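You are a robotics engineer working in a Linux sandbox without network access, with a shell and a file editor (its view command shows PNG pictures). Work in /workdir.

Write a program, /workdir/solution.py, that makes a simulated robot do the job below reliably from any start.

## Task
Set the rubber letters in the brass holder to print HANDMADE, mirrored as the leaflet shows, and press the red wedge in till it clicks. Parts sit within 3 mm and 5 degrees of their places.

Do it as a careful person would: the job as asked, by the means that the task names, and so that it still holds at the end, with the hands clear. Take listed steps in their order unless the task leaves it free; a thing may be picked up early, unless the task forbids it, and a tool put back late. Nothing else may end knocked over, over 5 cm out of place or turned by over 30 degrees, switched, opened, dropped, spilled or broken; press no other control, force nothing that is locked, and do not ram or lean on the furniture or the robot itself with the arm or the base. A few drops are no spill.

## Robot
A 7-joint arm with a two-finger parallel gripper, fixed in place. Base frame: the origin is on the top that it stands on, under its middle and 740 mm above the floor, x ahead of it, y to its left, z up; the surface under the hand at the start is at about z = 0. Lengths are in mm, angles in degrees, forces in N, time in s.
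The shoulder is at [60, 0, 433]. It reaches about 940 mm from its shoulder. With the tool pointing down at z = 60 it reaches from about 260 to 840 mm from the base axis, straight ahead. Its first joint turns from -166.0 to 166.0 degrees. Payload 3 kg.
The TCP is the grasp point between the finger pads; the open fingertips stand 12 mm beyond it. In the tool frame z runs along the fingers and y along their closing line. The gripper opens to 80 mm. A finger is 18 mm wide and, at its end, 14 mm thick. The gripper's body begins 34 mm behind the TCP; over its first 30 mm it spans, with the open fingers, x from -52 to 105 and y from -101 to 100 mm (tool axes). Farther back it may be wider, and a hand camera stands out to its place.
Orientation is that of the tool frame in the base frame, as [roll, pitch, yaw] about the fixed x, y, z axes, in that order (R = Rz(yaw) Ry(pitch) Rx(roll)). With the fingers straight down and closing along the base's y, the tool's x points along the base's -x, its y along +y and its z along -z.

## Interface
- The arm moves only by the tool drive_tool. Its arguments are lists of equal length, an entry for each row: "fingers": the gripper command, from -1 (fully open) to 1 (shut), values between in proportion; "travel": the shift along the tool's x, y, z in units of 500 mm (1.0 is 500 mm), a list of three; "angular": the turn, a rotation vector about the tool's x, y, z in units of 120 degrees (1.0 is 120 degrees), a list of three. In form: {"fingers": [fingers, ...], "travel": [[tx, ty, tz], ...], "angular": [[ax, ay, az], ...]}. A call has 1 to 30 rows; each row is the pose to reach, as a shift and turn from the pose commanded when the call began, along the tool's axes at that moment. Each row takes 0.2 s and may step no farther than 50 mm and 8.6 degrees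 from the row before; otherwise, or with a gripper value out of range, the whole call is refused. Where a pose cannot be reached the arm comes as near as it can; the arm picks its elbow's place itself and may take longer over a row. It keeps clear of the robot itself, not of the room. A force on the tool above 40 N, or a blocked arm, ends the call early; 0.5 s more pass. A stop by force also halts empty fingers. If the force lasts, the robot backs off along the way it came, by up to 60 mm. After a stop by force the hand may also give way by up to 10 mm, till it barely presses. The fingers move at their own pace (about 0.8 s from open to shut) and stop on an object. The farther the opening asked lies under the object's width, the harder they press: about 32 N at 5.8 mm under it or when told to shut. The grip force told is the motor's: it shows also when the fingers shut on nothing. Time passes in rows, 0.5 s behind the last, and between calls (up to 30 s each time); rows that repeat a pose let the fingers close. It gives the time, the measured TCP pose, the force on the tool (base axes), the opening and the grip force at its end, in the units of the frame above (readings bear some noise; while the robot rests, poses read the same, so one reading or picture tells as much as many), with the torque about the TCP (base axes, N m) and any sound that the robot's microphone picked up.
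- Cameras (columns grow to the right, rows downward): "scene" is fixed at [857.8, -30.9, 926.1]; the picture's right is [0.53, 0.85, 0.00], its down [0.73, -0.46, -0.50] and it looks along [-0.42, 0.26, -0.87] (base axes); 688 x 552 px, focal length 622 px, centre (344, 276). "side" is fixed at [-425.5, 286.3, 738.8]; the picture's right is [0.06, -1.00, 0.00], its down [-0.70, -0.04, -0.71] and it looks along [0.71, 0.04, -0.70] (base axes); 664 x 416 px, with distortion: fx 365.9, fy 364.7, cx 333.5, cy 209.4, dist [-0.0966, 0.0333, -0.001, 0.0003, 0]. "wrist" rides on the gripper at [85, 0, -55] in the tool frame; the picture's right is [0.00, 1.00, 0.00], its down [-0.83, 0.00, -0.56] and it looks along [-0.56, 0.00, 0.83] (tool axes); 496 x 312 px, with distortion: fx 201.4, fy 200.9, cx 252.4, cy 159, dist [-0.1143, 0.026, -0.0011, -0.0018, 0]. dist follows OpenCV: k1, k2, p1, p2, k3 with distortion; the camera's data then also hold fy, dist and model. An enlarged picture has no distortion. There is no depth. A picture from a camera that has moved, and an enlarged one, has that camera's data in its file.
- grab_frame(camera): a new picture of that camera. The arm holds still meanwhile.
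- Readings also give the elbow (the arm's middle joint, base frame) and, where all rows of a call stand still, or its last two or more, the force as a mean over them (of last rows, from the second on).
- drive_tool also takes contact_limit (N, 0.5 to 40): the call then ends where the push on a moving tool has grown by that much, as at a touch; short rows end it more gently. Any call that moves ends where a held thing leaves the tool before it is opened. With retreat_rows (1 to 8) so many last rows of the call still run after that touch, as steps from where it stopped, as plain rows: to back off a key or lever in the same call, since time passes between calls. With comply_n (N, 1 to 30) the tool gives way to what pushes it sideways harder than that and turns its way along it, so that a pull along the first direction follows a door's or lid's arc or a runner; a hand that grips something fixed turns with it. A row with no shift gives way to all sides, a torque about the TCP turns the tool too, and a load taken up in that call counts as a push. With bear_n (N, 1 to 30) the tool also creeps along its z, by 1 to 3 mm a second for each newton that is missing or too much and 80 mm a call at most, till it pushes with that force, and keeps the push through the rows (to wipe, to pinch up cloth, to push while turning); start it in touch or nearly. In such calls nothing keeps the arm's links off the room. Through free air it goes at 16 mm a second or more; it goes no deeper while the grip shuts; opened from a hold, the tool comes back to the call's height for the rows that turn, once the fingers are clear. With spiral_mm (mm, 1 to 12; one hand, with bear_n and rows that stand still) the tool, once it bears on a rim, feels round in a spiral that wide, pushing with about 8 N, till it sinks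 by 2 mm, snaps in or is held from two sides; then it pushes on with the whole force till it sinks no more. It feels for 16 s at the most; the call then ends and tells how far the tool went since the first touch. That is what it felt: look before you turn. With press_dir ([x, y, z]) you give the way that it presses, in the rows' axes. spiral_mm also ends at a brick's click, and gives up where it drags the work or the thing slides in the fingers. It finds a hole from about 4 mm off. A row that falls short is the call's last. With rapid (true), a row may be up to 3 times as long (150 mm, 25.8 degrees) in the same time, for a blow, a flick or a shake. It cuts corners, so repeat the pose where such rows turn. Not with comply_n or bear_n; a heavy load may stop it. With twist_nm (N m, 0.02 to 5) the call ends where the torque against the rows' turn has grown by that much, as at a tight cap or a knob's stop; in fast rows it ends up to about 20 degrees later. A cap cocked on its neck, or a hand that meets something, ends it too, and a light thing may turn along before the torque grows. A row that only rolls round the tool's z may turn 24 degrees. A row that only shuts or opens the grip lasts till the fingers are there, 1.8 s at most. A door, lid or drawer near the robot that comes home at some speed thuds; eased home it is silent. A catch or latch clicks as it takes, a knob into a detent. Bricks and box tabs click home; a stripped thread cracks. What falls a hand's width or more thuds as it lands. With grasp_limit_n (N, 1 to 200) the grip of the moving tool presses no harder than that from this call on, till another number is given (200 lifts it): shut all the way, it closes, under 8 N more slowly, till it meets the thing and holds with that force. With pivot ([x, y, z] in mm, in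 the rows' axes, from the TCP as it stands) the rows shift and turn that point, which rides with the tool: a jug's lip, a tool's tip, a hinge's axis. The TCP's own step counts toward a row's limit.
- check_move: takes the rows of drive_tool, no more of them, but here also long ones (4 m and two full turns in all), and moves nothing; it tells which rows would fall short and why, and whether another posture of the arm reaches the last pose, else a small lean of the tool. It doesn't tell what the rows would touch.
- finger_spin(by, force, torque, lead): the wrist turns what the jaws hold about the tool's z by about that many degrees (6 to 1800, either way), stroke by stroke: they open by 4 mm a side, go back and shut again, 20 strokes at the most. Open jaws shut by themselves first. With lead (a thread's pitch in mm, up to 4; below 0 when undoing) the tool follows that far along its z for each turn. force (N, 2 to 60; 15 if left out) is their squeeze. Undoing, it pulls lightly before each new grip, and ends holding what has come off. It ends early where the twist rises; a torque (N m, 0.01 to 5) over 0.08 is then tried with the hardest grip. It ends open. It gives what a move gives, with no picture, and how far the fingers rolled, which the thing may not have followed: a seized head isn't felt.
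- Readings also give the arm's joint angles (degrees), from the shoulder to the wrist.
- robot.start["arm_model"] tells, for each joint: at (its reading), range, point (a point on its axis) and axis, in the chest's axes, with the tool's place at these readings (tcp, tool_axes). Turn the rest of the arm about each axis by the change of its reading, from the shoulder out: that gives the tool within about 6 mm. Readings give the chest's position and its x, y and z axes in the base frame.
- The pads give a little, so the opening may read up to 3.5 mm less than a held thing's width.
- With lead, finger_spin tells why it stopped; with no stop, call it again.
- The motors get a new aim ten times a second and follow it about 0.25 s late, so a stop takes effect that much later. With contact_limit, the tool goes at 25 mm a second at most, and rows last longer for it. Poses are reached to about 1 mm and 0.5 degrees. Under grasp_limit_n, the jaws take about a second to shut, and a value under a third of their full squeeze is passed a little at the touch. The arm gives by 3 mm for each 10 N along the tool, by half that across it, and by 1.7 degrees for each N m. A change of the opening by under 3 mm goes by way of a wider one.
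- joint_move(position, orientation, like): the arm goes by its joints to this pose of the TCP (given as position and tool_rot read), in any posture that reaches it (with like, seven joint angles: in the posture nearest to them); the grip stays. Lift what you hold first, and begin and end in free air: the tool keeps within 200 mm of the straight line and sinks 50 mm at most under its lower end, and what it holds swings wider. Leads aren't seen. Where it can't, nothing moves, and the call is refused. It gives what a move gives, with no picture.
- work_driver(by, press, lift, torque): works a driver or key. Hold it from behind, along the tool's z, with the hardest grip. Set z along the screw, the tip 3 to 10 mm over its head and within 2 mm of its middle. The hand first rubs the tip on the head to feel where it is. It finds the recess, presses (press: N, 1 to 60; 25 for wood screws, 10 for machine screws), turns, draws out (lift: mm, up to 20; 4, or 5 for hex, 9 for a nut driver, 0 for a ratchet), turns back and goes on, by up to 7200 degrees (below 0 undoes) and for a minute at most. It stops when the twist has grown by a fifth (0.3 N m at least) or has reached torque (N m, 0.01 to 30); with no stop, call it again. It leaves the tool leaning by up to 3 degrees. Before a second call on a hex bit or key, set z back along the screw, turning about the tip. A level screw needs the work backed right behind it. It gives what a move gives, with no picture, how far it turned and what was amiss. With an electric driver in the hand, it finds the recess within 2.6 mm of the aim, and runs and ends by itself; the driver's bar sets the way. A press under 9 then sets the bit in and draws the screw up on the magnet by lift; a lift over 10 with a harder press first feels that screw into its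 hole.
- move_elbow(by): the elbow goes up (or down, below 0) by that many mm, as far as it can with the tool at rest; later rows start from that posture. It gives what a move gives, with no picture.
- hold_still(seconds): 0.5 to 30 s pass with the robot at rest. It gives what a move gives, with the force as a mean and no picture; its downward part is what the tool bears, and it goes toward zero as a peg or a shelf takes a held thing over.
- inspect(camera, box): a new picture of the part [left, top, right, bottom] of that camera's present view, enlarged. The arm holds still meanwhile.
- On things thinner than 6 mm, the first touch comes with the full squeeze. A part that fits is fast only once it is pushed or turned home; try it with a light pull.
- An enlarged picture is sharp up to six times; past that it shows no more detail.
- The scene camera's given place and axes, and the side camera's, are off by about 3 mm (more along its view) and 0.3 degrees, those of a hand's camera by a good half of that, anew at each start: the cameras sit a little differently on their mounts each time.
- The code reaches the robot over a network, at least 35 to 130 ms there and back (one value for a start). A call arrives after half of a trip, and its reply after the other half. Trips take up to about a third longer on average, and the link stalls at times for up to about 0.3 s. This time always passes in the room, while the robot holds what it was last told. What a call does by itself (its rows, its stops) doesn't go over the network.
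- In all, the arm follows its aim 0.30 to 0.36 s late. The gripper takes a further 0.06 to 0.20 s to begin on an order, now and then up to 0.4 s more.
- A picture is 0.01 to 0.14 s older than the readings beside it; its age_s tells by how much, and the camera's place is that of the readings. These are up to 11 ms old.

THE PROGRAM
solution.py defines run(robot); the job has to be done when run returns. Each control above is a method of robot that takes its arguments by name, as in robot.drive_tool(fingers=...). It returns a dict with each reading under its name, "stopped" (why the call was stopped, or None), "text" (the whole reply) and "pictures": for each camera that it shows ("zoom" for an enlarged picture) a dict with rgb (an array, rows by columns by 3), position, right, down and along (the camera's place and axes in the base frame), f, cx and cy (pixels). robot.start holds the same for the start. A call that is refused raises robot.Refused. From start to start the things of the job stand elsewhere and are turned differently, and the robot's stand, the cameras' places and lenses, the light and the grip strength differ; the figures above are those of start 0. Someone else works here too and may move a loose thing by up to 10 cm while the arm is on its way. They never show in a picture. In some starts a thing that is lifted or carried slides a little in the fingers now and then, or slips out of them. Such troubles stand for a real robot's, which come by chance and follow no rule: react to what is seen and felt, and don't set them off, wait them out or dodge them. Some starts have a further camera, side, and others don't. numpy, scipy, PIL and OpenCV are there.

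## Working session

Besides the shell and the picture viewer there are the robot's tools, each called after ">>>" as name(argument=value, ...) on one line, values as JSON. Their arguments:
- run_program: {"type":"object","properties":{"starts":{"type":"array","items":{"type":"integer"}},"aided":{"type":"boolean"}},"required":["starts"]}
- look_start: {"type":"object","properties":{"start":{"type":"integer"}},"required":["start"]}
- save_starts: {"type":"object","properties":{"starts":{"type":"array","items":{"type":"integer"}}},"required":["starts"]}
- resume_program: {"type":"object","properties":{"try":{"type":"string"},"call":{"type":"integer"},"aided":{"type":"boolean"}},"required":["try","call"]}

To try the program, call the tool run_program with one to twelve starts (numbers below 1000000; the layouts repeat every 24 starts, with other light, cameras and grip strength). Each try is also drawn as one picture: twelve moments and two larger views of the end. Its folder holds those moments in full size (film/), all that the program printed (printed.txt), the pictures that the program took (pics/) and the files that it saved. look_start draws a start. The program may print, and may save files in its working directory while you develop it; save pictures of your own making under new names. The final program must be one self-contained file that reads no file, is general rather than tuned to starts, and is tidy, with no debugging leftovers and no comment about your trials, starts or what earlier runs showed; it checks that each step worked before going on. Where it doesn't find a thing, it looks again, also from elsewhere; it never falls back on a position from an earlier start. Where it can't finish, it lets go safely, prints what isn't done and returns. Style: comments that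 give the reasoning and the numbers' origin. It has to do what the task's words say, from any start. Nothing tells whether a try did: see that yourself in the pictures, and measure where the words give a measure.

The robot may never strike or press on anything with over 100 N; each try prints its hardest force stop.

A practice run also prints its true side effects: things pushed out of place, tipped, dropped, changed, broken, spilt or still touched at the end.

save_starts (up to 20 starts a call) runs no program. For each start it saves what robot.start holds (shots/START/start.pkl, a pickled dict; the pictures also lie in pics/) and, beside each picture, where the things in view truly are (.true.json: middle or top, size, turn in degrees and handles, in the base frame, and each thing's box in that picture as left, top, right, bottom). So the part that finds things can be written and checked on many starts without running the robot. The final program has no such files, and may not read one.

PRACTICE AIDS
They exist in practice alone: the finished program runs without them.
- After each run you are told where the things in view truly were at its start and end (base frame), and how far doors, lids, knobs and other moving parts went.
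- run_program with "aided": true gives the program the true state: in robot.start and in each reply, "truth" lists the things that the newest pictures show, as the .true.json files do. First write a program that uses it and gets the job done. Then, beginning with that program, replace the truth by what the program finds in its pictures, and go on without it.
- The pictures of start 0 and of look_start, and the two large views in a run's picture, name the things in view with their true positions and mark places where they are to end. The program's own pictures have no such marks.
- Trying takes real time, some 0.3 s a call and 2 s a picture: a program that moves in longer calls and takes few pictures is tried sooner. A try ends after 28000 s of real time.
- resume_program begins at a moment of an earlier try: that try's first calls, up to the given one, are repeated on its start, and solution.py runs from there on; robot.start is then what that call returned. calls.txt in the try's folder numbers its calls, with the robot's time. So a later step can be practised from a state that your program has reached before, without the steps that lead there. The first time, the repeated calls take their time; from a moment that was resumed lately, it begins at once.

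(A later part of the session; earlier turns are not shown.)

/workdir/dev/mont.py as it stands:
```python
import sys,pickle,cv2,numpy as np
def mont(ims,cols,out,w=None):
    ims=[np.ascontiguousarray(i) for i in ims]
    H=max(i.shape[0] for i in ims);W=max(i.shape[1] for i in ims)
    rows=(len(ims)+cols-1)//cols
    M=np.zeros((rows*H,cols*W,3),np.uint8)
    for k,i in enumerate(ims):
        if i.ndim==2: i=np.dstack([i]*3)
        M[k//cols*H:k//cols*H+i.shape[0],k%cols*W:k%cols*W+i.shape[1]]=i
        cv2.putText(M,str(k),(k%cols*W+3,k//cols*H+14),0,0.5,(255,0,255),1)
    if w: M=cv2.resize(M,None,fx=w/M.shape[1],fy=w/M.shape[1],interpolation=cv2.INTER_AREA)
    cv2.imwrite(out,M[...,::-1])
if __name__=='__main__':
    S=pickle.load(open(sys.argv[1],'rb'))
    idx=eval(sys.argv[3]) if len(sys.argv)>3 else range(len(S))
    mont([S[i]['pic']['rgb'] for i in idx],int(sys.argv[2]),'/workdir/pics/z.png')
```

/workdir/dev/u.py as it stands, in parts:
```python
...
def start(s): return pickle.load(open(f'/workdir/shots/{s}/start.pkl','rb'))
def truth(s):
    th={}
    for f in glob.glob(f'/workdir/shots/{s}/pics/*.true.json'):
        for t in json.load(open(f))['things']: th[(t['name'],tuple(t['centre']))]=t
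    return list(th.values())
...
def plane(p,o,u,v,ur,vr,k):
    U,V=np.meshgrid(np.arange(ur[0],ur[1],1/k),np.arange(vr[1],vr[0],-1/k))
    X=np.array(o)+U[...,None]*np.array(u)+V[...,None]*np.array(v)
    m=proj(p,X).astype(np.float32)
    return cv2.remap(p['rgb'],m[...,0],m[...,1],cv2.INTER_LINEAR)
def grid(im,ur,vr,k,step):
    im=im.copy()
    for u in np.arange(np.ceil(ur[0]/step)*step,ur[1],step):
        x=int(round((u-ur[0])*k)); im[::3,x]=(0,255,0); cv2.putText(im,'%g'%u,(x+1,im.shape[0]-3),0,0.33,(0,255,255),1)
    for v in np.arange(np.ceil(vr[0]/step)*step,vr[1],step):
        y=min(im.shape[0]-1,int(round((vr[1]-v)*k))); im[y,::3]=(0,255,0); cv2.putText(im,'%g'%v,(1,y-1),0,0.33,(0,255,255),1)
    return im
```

View /workdir/pics/z.png

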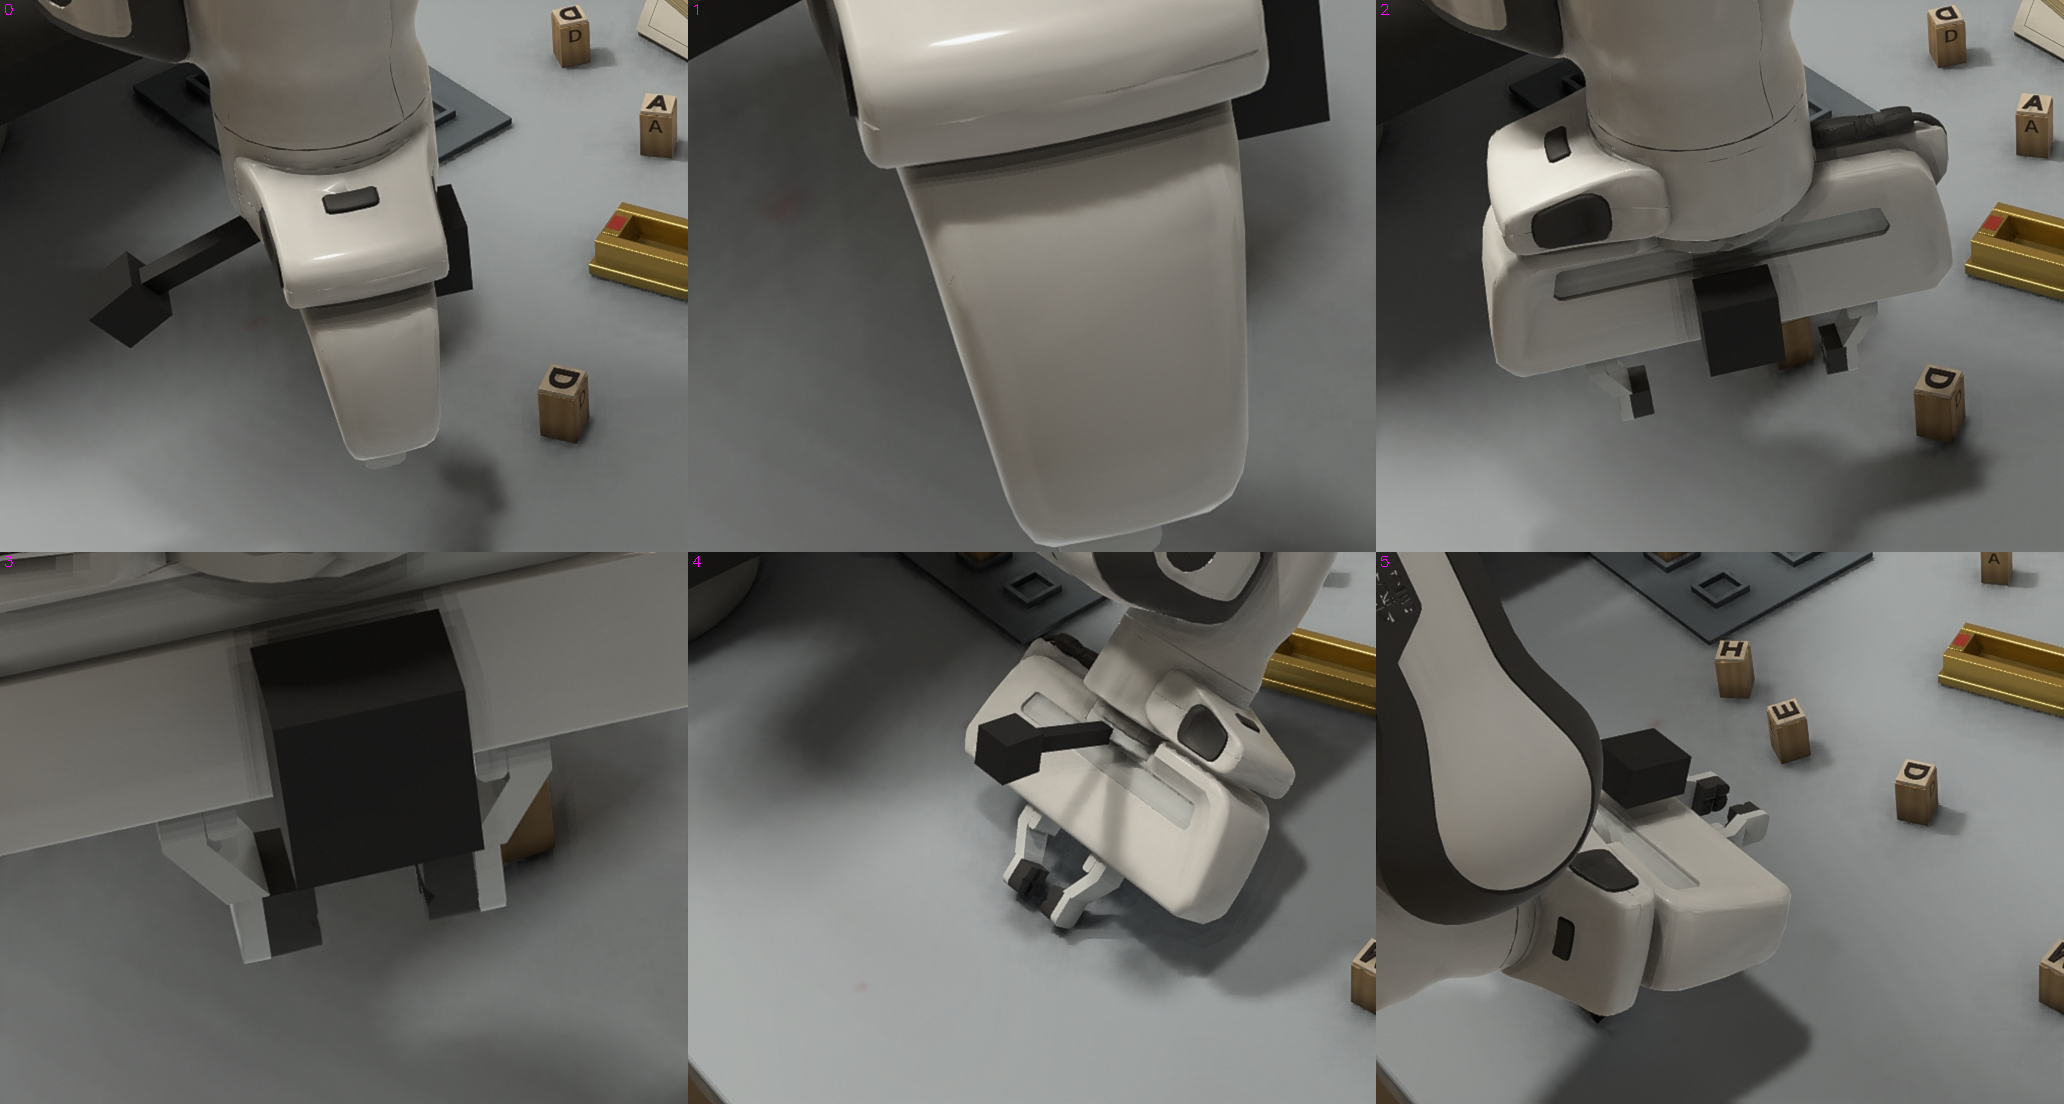

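```bash
cd /workdir; python3 - <<'E'
import sys; sys.path.insert(0,'/workdir/dev')
from u import *
ims=[]
for s in (12,17,23,6):
    p=start(s)['pictures']['scene']; t=[t for t in truth(s) if 'word' in t['name']][0]
    a=np.radians(t['yaw']); u=np.array([np.cos(a),np.sin(a),0]); v=np.array([-u[1],u[0],0]); ph=np.radians(62)
    w=v*np.cos(ph)+np.array([0,0,np.sin(ph)])
    o=np.array([*t['centre'][:2],0])-96.5*v
    ur=(-240,240);vr=(-20,320)
    ims.append(grid(plane(p,o,u,w,ur,vr,1.7),ur,vr,1.7,50))
mont(ims,2,'/workdir/pics/z.png')
E
```

```text
(no output)
```

View /workdir/pics/z.png

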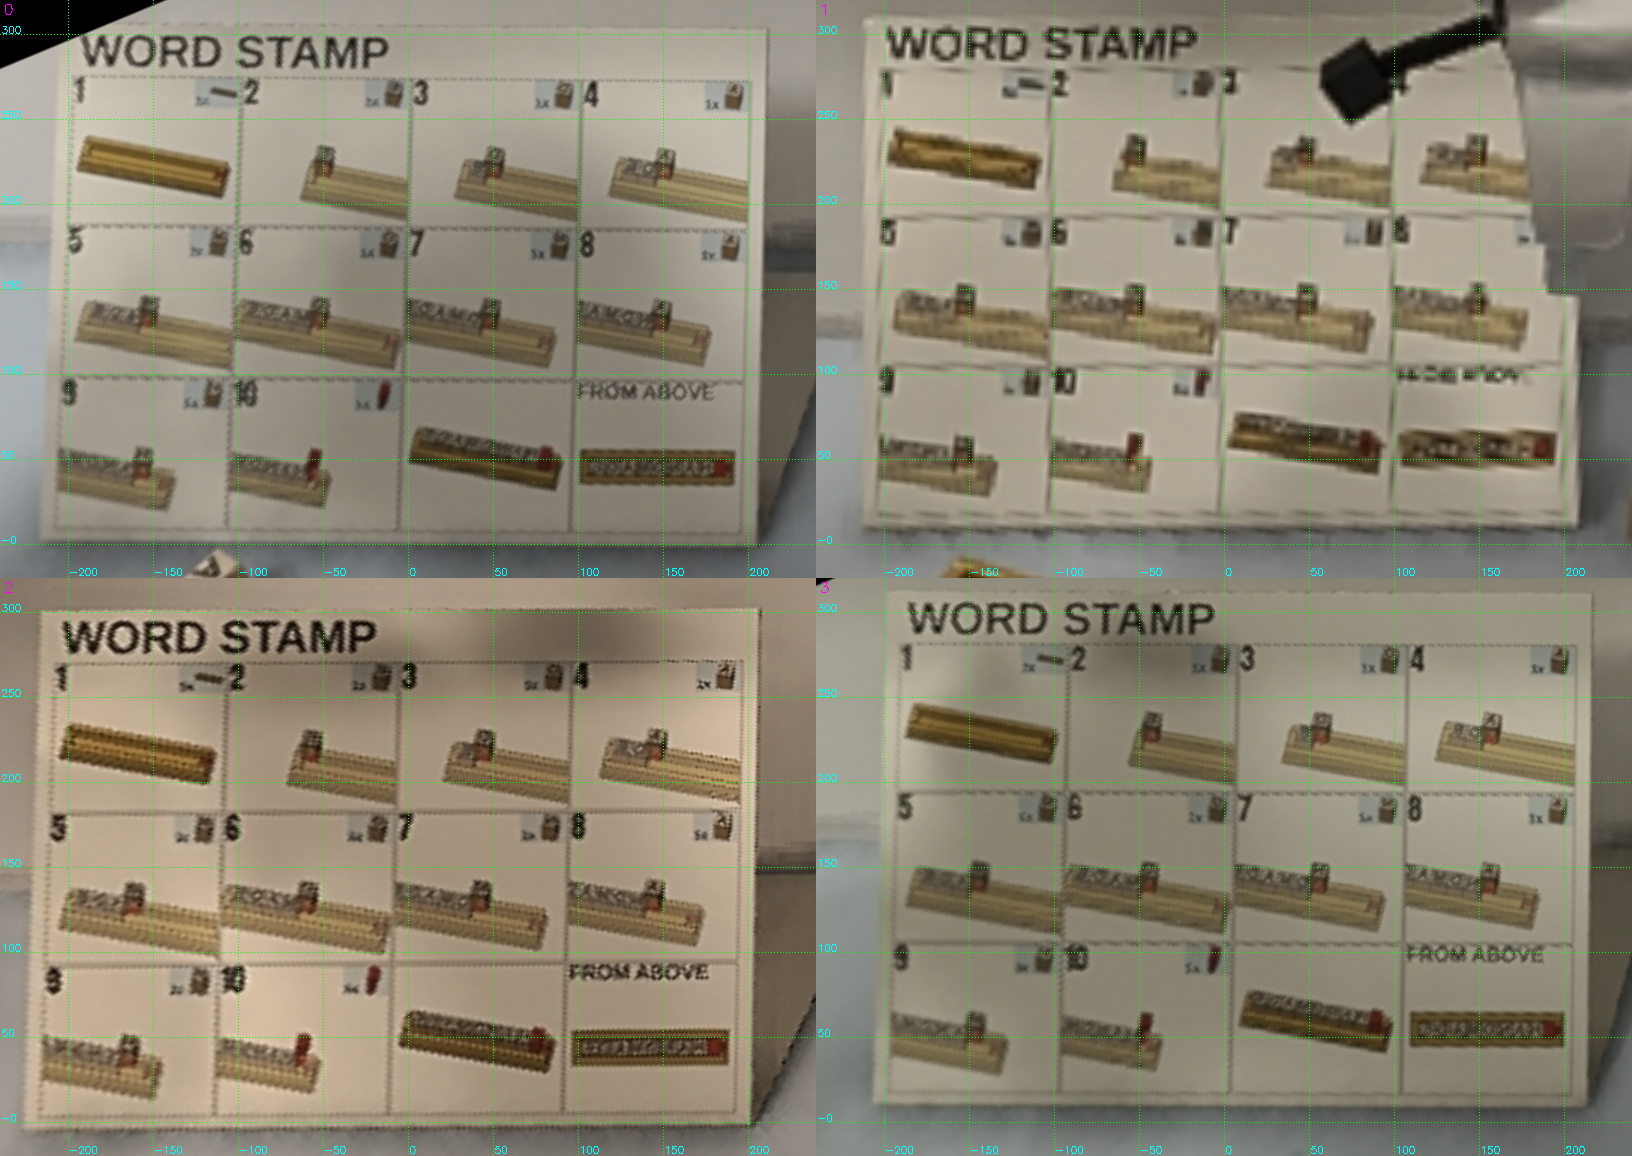

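```bash
mkdir -p /workdir/src; cd /workdir; cat > src/10_base.py <<'E'
"""Sets the rubber letters in the brass holder to print HANDMADE and locks them with the wedge.

Lengths are in mm, angles in degrees, forces in N. A pose is a 4 x 4 matrix into the base frame.
"""
import itertools

import cv2
import numpy as np
from scipy.optimize import minimize
from scipy.spatial.transform import Rotation


# ---------------------------------------------------------------------------------------------
# Poses and pictures
# ---------------------------------------------------------------------------------------------

def pose(at=(0, 0, 0), rot=None):
    out = np.eye(4)
    out[:3, 3] = at
    if rot is not None:
        out[:3, :3] = rot
    return out


def shift(x=0.0, y=0.0, z=0.0):
    return pose((x, y, z))


def turn(axis, angle):
    return pose(rot=Rotation.from_euler(axis, angle, degrees=True).as_matrix())


def nudge(step):
    """The pose of a small step: three shifts and a rotation vector."""
    return pose(step[:3], Rotation.from_rotvec(step[3:6], degrees=True).as_matrix())


def step_of(T):
    return np.r_[T[:3, 3], Rotation.from_matrix(T[:3, :3]).as_rotvec(degrees=True)]


def inverse(T):
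    return pose(-T[:3, :3].T @ T[:3, 3], T[:3, :3].T)


def apply(T, points):
    return np.asarray(points, float) @ T[:3, :3].T + T[:3, 3]


def heading(vector):
    return np.degrees(np.arctan2(vector[1], vector[0]))


def length(vector):
    return np.linalg.norm(vector, axis=-1)


def apart(A, B):
    """Distance and angle between two poses."""
    step = step_of(inverse(A) @ B)
    return length(step[:3]), length(step[3:])


def corners(low, high):
    return np.array(list(itertools.product(*zip(low, high))), float)


def sample(image, pixels):
    """Bilinear values of an image at an array of pixels, shaped (rows, columns, 2)."""
    pixels = np.clip(pixels, -1e4, 1e4).astype(np.float32)
    return cv2.remap(image, pixels, None, cv2.INTER_LINEAR, borderMode=cv2.BORDER_REPLICATE)


def blur(image, sigma):
    return cv2.GaussianBlur(image, (0, 0), sigma)


class View:
    """A picture as a pinhole camera would take it, with the camera's pose."""

    def __init__(self, picture, mount=None):
        axes = np.array([picture["right"], picture["down"], picture["along"]], float).T
        self.told = pose(picture["position"], Rotation.from_matrix(axes).as_matrix())
        self.pose = self.told if mount is None else self.told @ mount
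        self.K = np.array([[picture["f"], 0, picture["cx"]],
                           [0, picture.get("fy") or picture["f"], picture["cy"]], [0, 0, 1]], float)
        self.dist = np.array(picture["dist"] if picture.get("dist") is not None else np.zeros(5))
        rgb = np.ascontiguousarray(picture["rgb"][..., :3])
        if self.dist.any():
            rgb = cv2.undistort(rgb, self.K, self.dist)
        self.rgb = rgb.astype(np.float32)
        self.size = np.array(rgb.shape[1::-1])

    @property
    def eye(self):
        return self.pose[:3, 3]

    def depth(self, points):
        return apply(inverse(self.pose), points)[..., 2]

    def scale(self, point):
        """Pixels for each mm at that point."""
        return self.K[0, 0] / max(self.depth(point), 1.0)

    def project(self, points):
        rays = apply(inverse(self.pose), points) @ self.K.T
        return rays[..., :2] / np.maximum(rays[..., 2:], 1e-3)

    def shows(self, points, border=0):
        pixels = self.project(points)
        return ((pixels >= border) & (pixels <= self.size - 1 - border)).all(-1) & (self.depth(points) > 1)

    def on_level(self, pixels, z):
        """Where the rays through these pixels meet the height z."""
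        pixels = np.asarray(pixels, float)
        rays = np.concatenate([pixels, np.ones_like(pixels[..., :1])], -1)
        rays = rays @ np.linalg.inv(self.K).T @ self.pose[:3, :3].T
        return self.eye + rays * (z - self.eye[2]) / np.minimum(rays[..., 2:], -1e-6)

    def flatten(self, image, plane, cell, size, border=cv2.BORDER_REPLICATE):
        """An image of this view, resampled in cells on the xy plane of a pose, from its origin."""
        local = inverse(self.pose) @ plane
        warp = self.K @ np.c_[local[:3, :2] * cell, local[:3, 3]]
        return cv2.warpPerspective(image, warp, size, flags=cv2.INTER_LINEAR | cv2.WARP_INVERSE_MAP,
                                   borderMode=border)

E
cat > src/20_leaflet.py <<'E'

# ---------------------------------------------------------------------------------------------
# The leaflet: it is the one tall thing among the parts, and it tells how the bench runs
# ---------------------------------------------------------------------------------------------

# Its frame: the origin is the middle of its lower edge, x runs along it, y points to the wall.
# The sheet is an A3 page that leans back at 62 degrees on a stand 193 mm deep.
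SHEET_WIDTH, SHEET_HEIGHT, SHEET_SLOPE, STAND_DEPTH = 420, 297, 62, 193
# The title and the twelve drawings as strokes on the sheet, as measured on rectified pictures.
SHEET_STROKES = [(-182, 284, -20, 284), (-181, 227, -114, 213), (-49, 208, -8, 201), (41, 210, 92, 201),
                 (132, 212, 191, 202), (-180, 128, -110, 115), (-88, 129, -12, 116), (13, 129, 79, 117),
                 (113, 129, 170, 119), (-191, 41, -142, 32), (-90, 41, -51, 34), (16, 56, 84, 44),
                 (115, 45, 185, 45)]


def sheet_pattern(cell):
    """How much darker than its surroundings each cell of the sheet is."""
    ink = np.zeros((SHEET_HEIGHT, SHEET_WIDTH), np.float32)
    for u0, v0, u1, v1 in SHEET_STROKES:
        cv2.line(ink, (u0 + SHEET_WIDTH // 2, v0), (u1 + SHEET_WIDTH // 2, v1), 1.0, 22)
    ink = blur(ink, 0.6 * cell) - blur(ink, 25)
    ink = ink[cell:-cell:cell, cell:-cell:cell]
    return ink - ink.mean()


def sheet_match(view, blue, frame, pattern, cell, slide=0):
    """Correlation of a view with the sheet, for each cell that the frame may slide along its x."""
    plane = frame @ turn("x", SHEET_SLOPE) @ shift(cell - SHEET_WIDTH / 2 - slide * cell, cell)
    if apply(inverse(plane), view.eye)[2] < 40:
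        return np.zeros(2 * slide + 1)
    flat = view.flatten(blue, plane, cell, (pattern.shape[1] + 2 * slide, pattern.shape[0]),
                        cv2.BORDER_CONSTANT)
    along = apply(plane, np.outer(np.arange(flat.shape[1]), (cell, 0, 0)) + (0, SHEET_HEIGHT / 2, 0))
    seen = ((flat > 2.5) & (view.depth(along) > 60)).astype(np.float32)
    around = blur(flat * seen, 25 / cell) / (blur(seen, 25 / cell) + 1e-3)
    ink = np.clip(around - flat, -0.2, 0.4) * seen
    # The floor under the energy keeps a bare wall from matching by its noise.
    energy = np.convolve((ink * ink).sum(0), np.ones(pattern.shape[1]), "valid") + 0.003 * pattern.size
    return cv2.matchTemplate(ink, pattern, cv2.TM_CCORR)[0] / np.sqrt(energy * (pattern ** 2).sum())


def locate_leaflet(views, guess=None):
    """The leaflet's frame and the best correlation that a view has with it."""
    blues = [blur(np.log(view.rgb[..., 2] + 15), 1.2) for view in views]

    def refine(frame, cell):
        pattern = sheet_pattern(cell)

        def matches(step):
            moved = frame @ shift(*step[:2]) @ turn("z", step[2])
            return np.array([sheet_match(v, b, moved, pattern, cell)[0] for v, b in zip(views, blues)])

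        found = minimize(lambda step: -(np.maximum(matches(step), 0) ** 2).sum(), np.zeros(3),
                         method="Nelder-Mead",
                         options=dict(initial_simplex=np.vstack([np.zeros(3), np.diag([8, 8, 2.0])]),
                                      xatol=0.3, fatol=1e-3))
        return -found.fun, frame @ shift(*found.x[:2]) @ turn("z", found.x[2]), matches(found.x).max()

    guesses = [guess]
    if guess is None:
        # It faces the robot from within the arm's reach; every such place is tried in coarse steps.
        cell, slide, tried = 12, 70, []
        pattern = sheet_pattern(cell)
        for yaw, away in itertools.product(range(0, 360, 4), range(200, 860, 14)):
            frame = turn("z", yaw) @ shift(y=away)
            score = sum(np.maximum(sheet_match(v, b, frame, pattern, cell, slide), 0) ** 2
                        for v, b in zip(views, blues))
            tried.append((score.max(), frame @ shift((score.argmax() - slide) * cell)))
        guesses = [frame for _, frame in sorted(tried, key=lambda entry: -entry[0])[:6]]
    return max((refine(frame, 6) for frame in guesses), key=lambda entry: entry[0])[1:]

E
cat > dev/lib.py <<'E'
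import glob,sys
sys.path.insert(0,'/workdir/dev')
from u import *
for _f in sorted(glob.glob('/workdir/src/*.py')): exec(compile(open(_f).read(),_f,'exec'))
E
cat > dev/t_leaf.py <<'E'
from lib import *
import time
out={}
for s in range(24):
    st=start(s); t=time.time()
    V=[View(p) for c,p in st['pictures'].items()]
    F,sc=locate_leaflet(V); out[s]=F
    c=apply(F,[0,96.5,0]); tr=[(t_['centre'],t_['yaw']) for t_ in truth(s) if 'word' in t_['name']]
    F2,sc2=locate_leaflet([View(p) for c,p in st['pictures'].items() if c!='side'])
    print(s,np.round(c),round(heading(F[:3,0]),1),round(sc,2),tr,'| no side',np.round(apart(F,F2),1),round(sc2,2),'%.1fs'%(time.time()-t))
pickle.dump(out,open('/workdir/dev/leaf.pkl','wb'))
E
cd dev; python3 t_leaf.py
```

```text
0 [338. 568.   0.] -2.3 0.72 [([337.0, 565.0, 133.0], -2.0)] | no side [3.5 0.1] 0.57 12.5s
1 [ 582. -354.    0.] -85.8 0.61 [([575.0, -350.0, 133.0], -86.0)] | no side [3.5 0.1] 0.72 12.4s
2 [515. 308.   0.] -48.0 0.73 [([507.0, 307.0, 133.0], -48.0)] | no side [5.1 0.1] 0.77 13.5s
3 [360. 526.   0.] 2.4 0.75 [([358.0, 519.0, 133.0], 2.0)] | no side [8.4 0.1] 0.73 16.8s
4 [636. 110.   0.] -46.1 0.78 [([634.0, 106.0, 133.0], -46.0)] | no side [3.3 0. ] 0.77 16.9s
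5 [586. 489.   0.] -89.3 0.68 [] | no side [4.5 0.3] 0.77 15.0s
6 [354. 593.   0.] 0.9 0.73 [([352.0, 585.0, 133.0], 1.0)] | no side [0.4 0.1] 0.74 18.0s
7 [ 96. 708.   0.] 48.9 0.78 [([103.0, 702.0, 133.0], 49.0)] | no side [1.9 0.1] 0.78 13.6s
8 [321. 566.   0.] 2.6 0.71 [([319.0, 564.0, 133.0], 3.0)] | no side [1.2 0.1] 0.73 13.7s
9 [446. 517.   0.] -3.3 0.7 [] | no side [2.1 0.1] 0.72 19.3s
10 [265. 540.   0.] 1.9 0.77 [] | no side [10.4  0.6] 0.68 16.9s
11 [334. 583.   0.] 0.5 0.78 [] | no side [3.2 0.1] 0.76 16.7s
12 [323. 565.   0.] -0.1 0.79 [([324.0, 564.0, 133.0], 0.0)] | no side [0.5 0. ] 0.79 15.5s
13 [489. 574.   0.] -3.4 0.76 [] | no side [5.6 0.2] 0.78 17.3s
14 [421. 585.   0.] -2.3 0.76 [] | no side [0.3 0. ] 0.76 22.4s
15 [370. 523.   0.] 3.1 0.72 [] | no side [2.9 0. ] 0.64 22.5s
16 [ 524. -397.    0.] -90.3 0.75 [] | no side [2.3 0.2] 0.68 22.2s
17 [294. 533.   0.] 1.2 0.74 [([299.0, 517.0, 133.0], 1.0)] | no side [2.3 0.6] 0.75 21.5s
18 [588. 442.   0.] -91.1 0.75 [([569.0, 452.0, 133.0], -92.0)] | no side [0.3 0.1] 0.75 21.9s
19 [483. 535.   0.] -1.1 0.72 [([483.0, 530.0, 133.0], -1.0)] | no side [7.9 0.5] 0.7 23.2s
20 [ 572. -317.    0.] -83.2 0.75 [([565.0, -316.0, 133.0], -84.0)] | no side [4.  0.1] 0.77 23.6s
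21 [379. 528.   0.] 0.1 0.7 [] | no side [4.  0.7] 0.69 22.9s
22 [ 43. 642.   0.] 46.6 0.76 [] | no side [3.2 0.1] 0.76 22.9s
23 [427. 485.   0.] -1.7 0.69 [([432.0, 484.0, 133.0], -2.0)] | no side [1.  0.1] 0.71 22.9s
```

```bash
cd /workdir/dev; python3 - <<'E'
from lib import *
L=pickle.load(open('leaf.pkl','rb'))
ur=(-900,1300);vr=(-900,400);k=0.22
im=np.full((int(1300*k*2),int(2200*k*2),3),255,np.uint8)
def px(p): return (int((p[0]-ur[0])*k*2),int((vr[1]-p[1])*k*2))
P=[]
for s in range(24):
    I=inverse(L[s])
    b=apply(I,[60,0,0]); cv2.putText(im,str(s),px(b),0,0.4,(0,0,255),1)
    cv2.line(im,px(b),px(apply(I,[140,0,0])),(0,0,255))
    st=apply(I,start(s)['position']); cv2.circle(im,px(st),4,(0,160,0),1)
    for t in truth(s):
        if 'rubber' in t['name'] or 'wedge' in t['name'] or 'holder' in t['name']:
            p=apply(I,t['centre']); P.append(p); cv2.circle(im,px(p),2,(200,160,0) if 'holder' in t['name'] else (255,0,0) if 'wedge' in t['name'] else (0,0,0),-1)
        if 'album' in t['name']: print(s,apply(I,t['centre']),t)
print(np.min(P,0),np.max(P,0))
cv2.rectangle(im,px((-210,0)),px((210,193)),(0,0,0))
im=grid(im,ur,vr,k*2,200)
ims=[]
for s,c in [(3,'scene'),(10,'scene'),(17,'scene'),(18,'scene'),(2,'scene'),(23,'scene'),(5,'side'),(12,'side')]:
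    p=start(s)['pictures'][c]; F=L[s]
    ims.append(grid(plane(p,F[:3,3],F[:3,0],F[:3,1],ur,vr,k),ur,vr,k,400))
mont(ims,2,'/workdir/pics/z.png'); a=cv2.imread('/workdir/pics/z.png')
im=cv2.resize(im,(a.shape[1],a.shape[0]//2))
# shelf: vertical plane just behind leaflet
b=[]
for s in (3,17):
    F=L[s]; b.append(grid(plane(start(s)['pictures']['scene'],apply(F,[0,20,0]),F[:3,0],[0,0,1],(-700,900),(0,900),0.3),(-700,900),(0,900),0.3,200))
b=cv2.resize(np.hstack(b),(a.shape[1],a.shape[0]//4))
cv2.imwrite('/workdir/pics/z.png',np.hstack([a,np.vstack([im[...,::-1],b[...,::-1],np.zeros((a.shape[0]-im.shape[0]-b.shape[0],a.shape[1],3),np.uint8)])]))
E
```

```text
8 [ 10.26624327 113.63393949 743.        ] {'name': 'album leaflet', 'centre': [330.0, 584.0, 743.0], 'size': [420.0, 193.0, 265.0], 'yaw': 0.0, 'tilt': 0, 'foot_top_z': [610.0, 875.0]}
23 [  3.39192332  95.58548267 743.        ] {'name': 'album leaflet', 'centre': [430.0, 484.0, 743.0], 'size': [420.0, 193.0, 265.0], 'yaw': 0.0, 'tilt': 0, 'foot_top_z': [610.0, 875.0]}
[-480.22959355 -400.25237558    6.        ] [505.99030551  68.25223323  28.        ]
```

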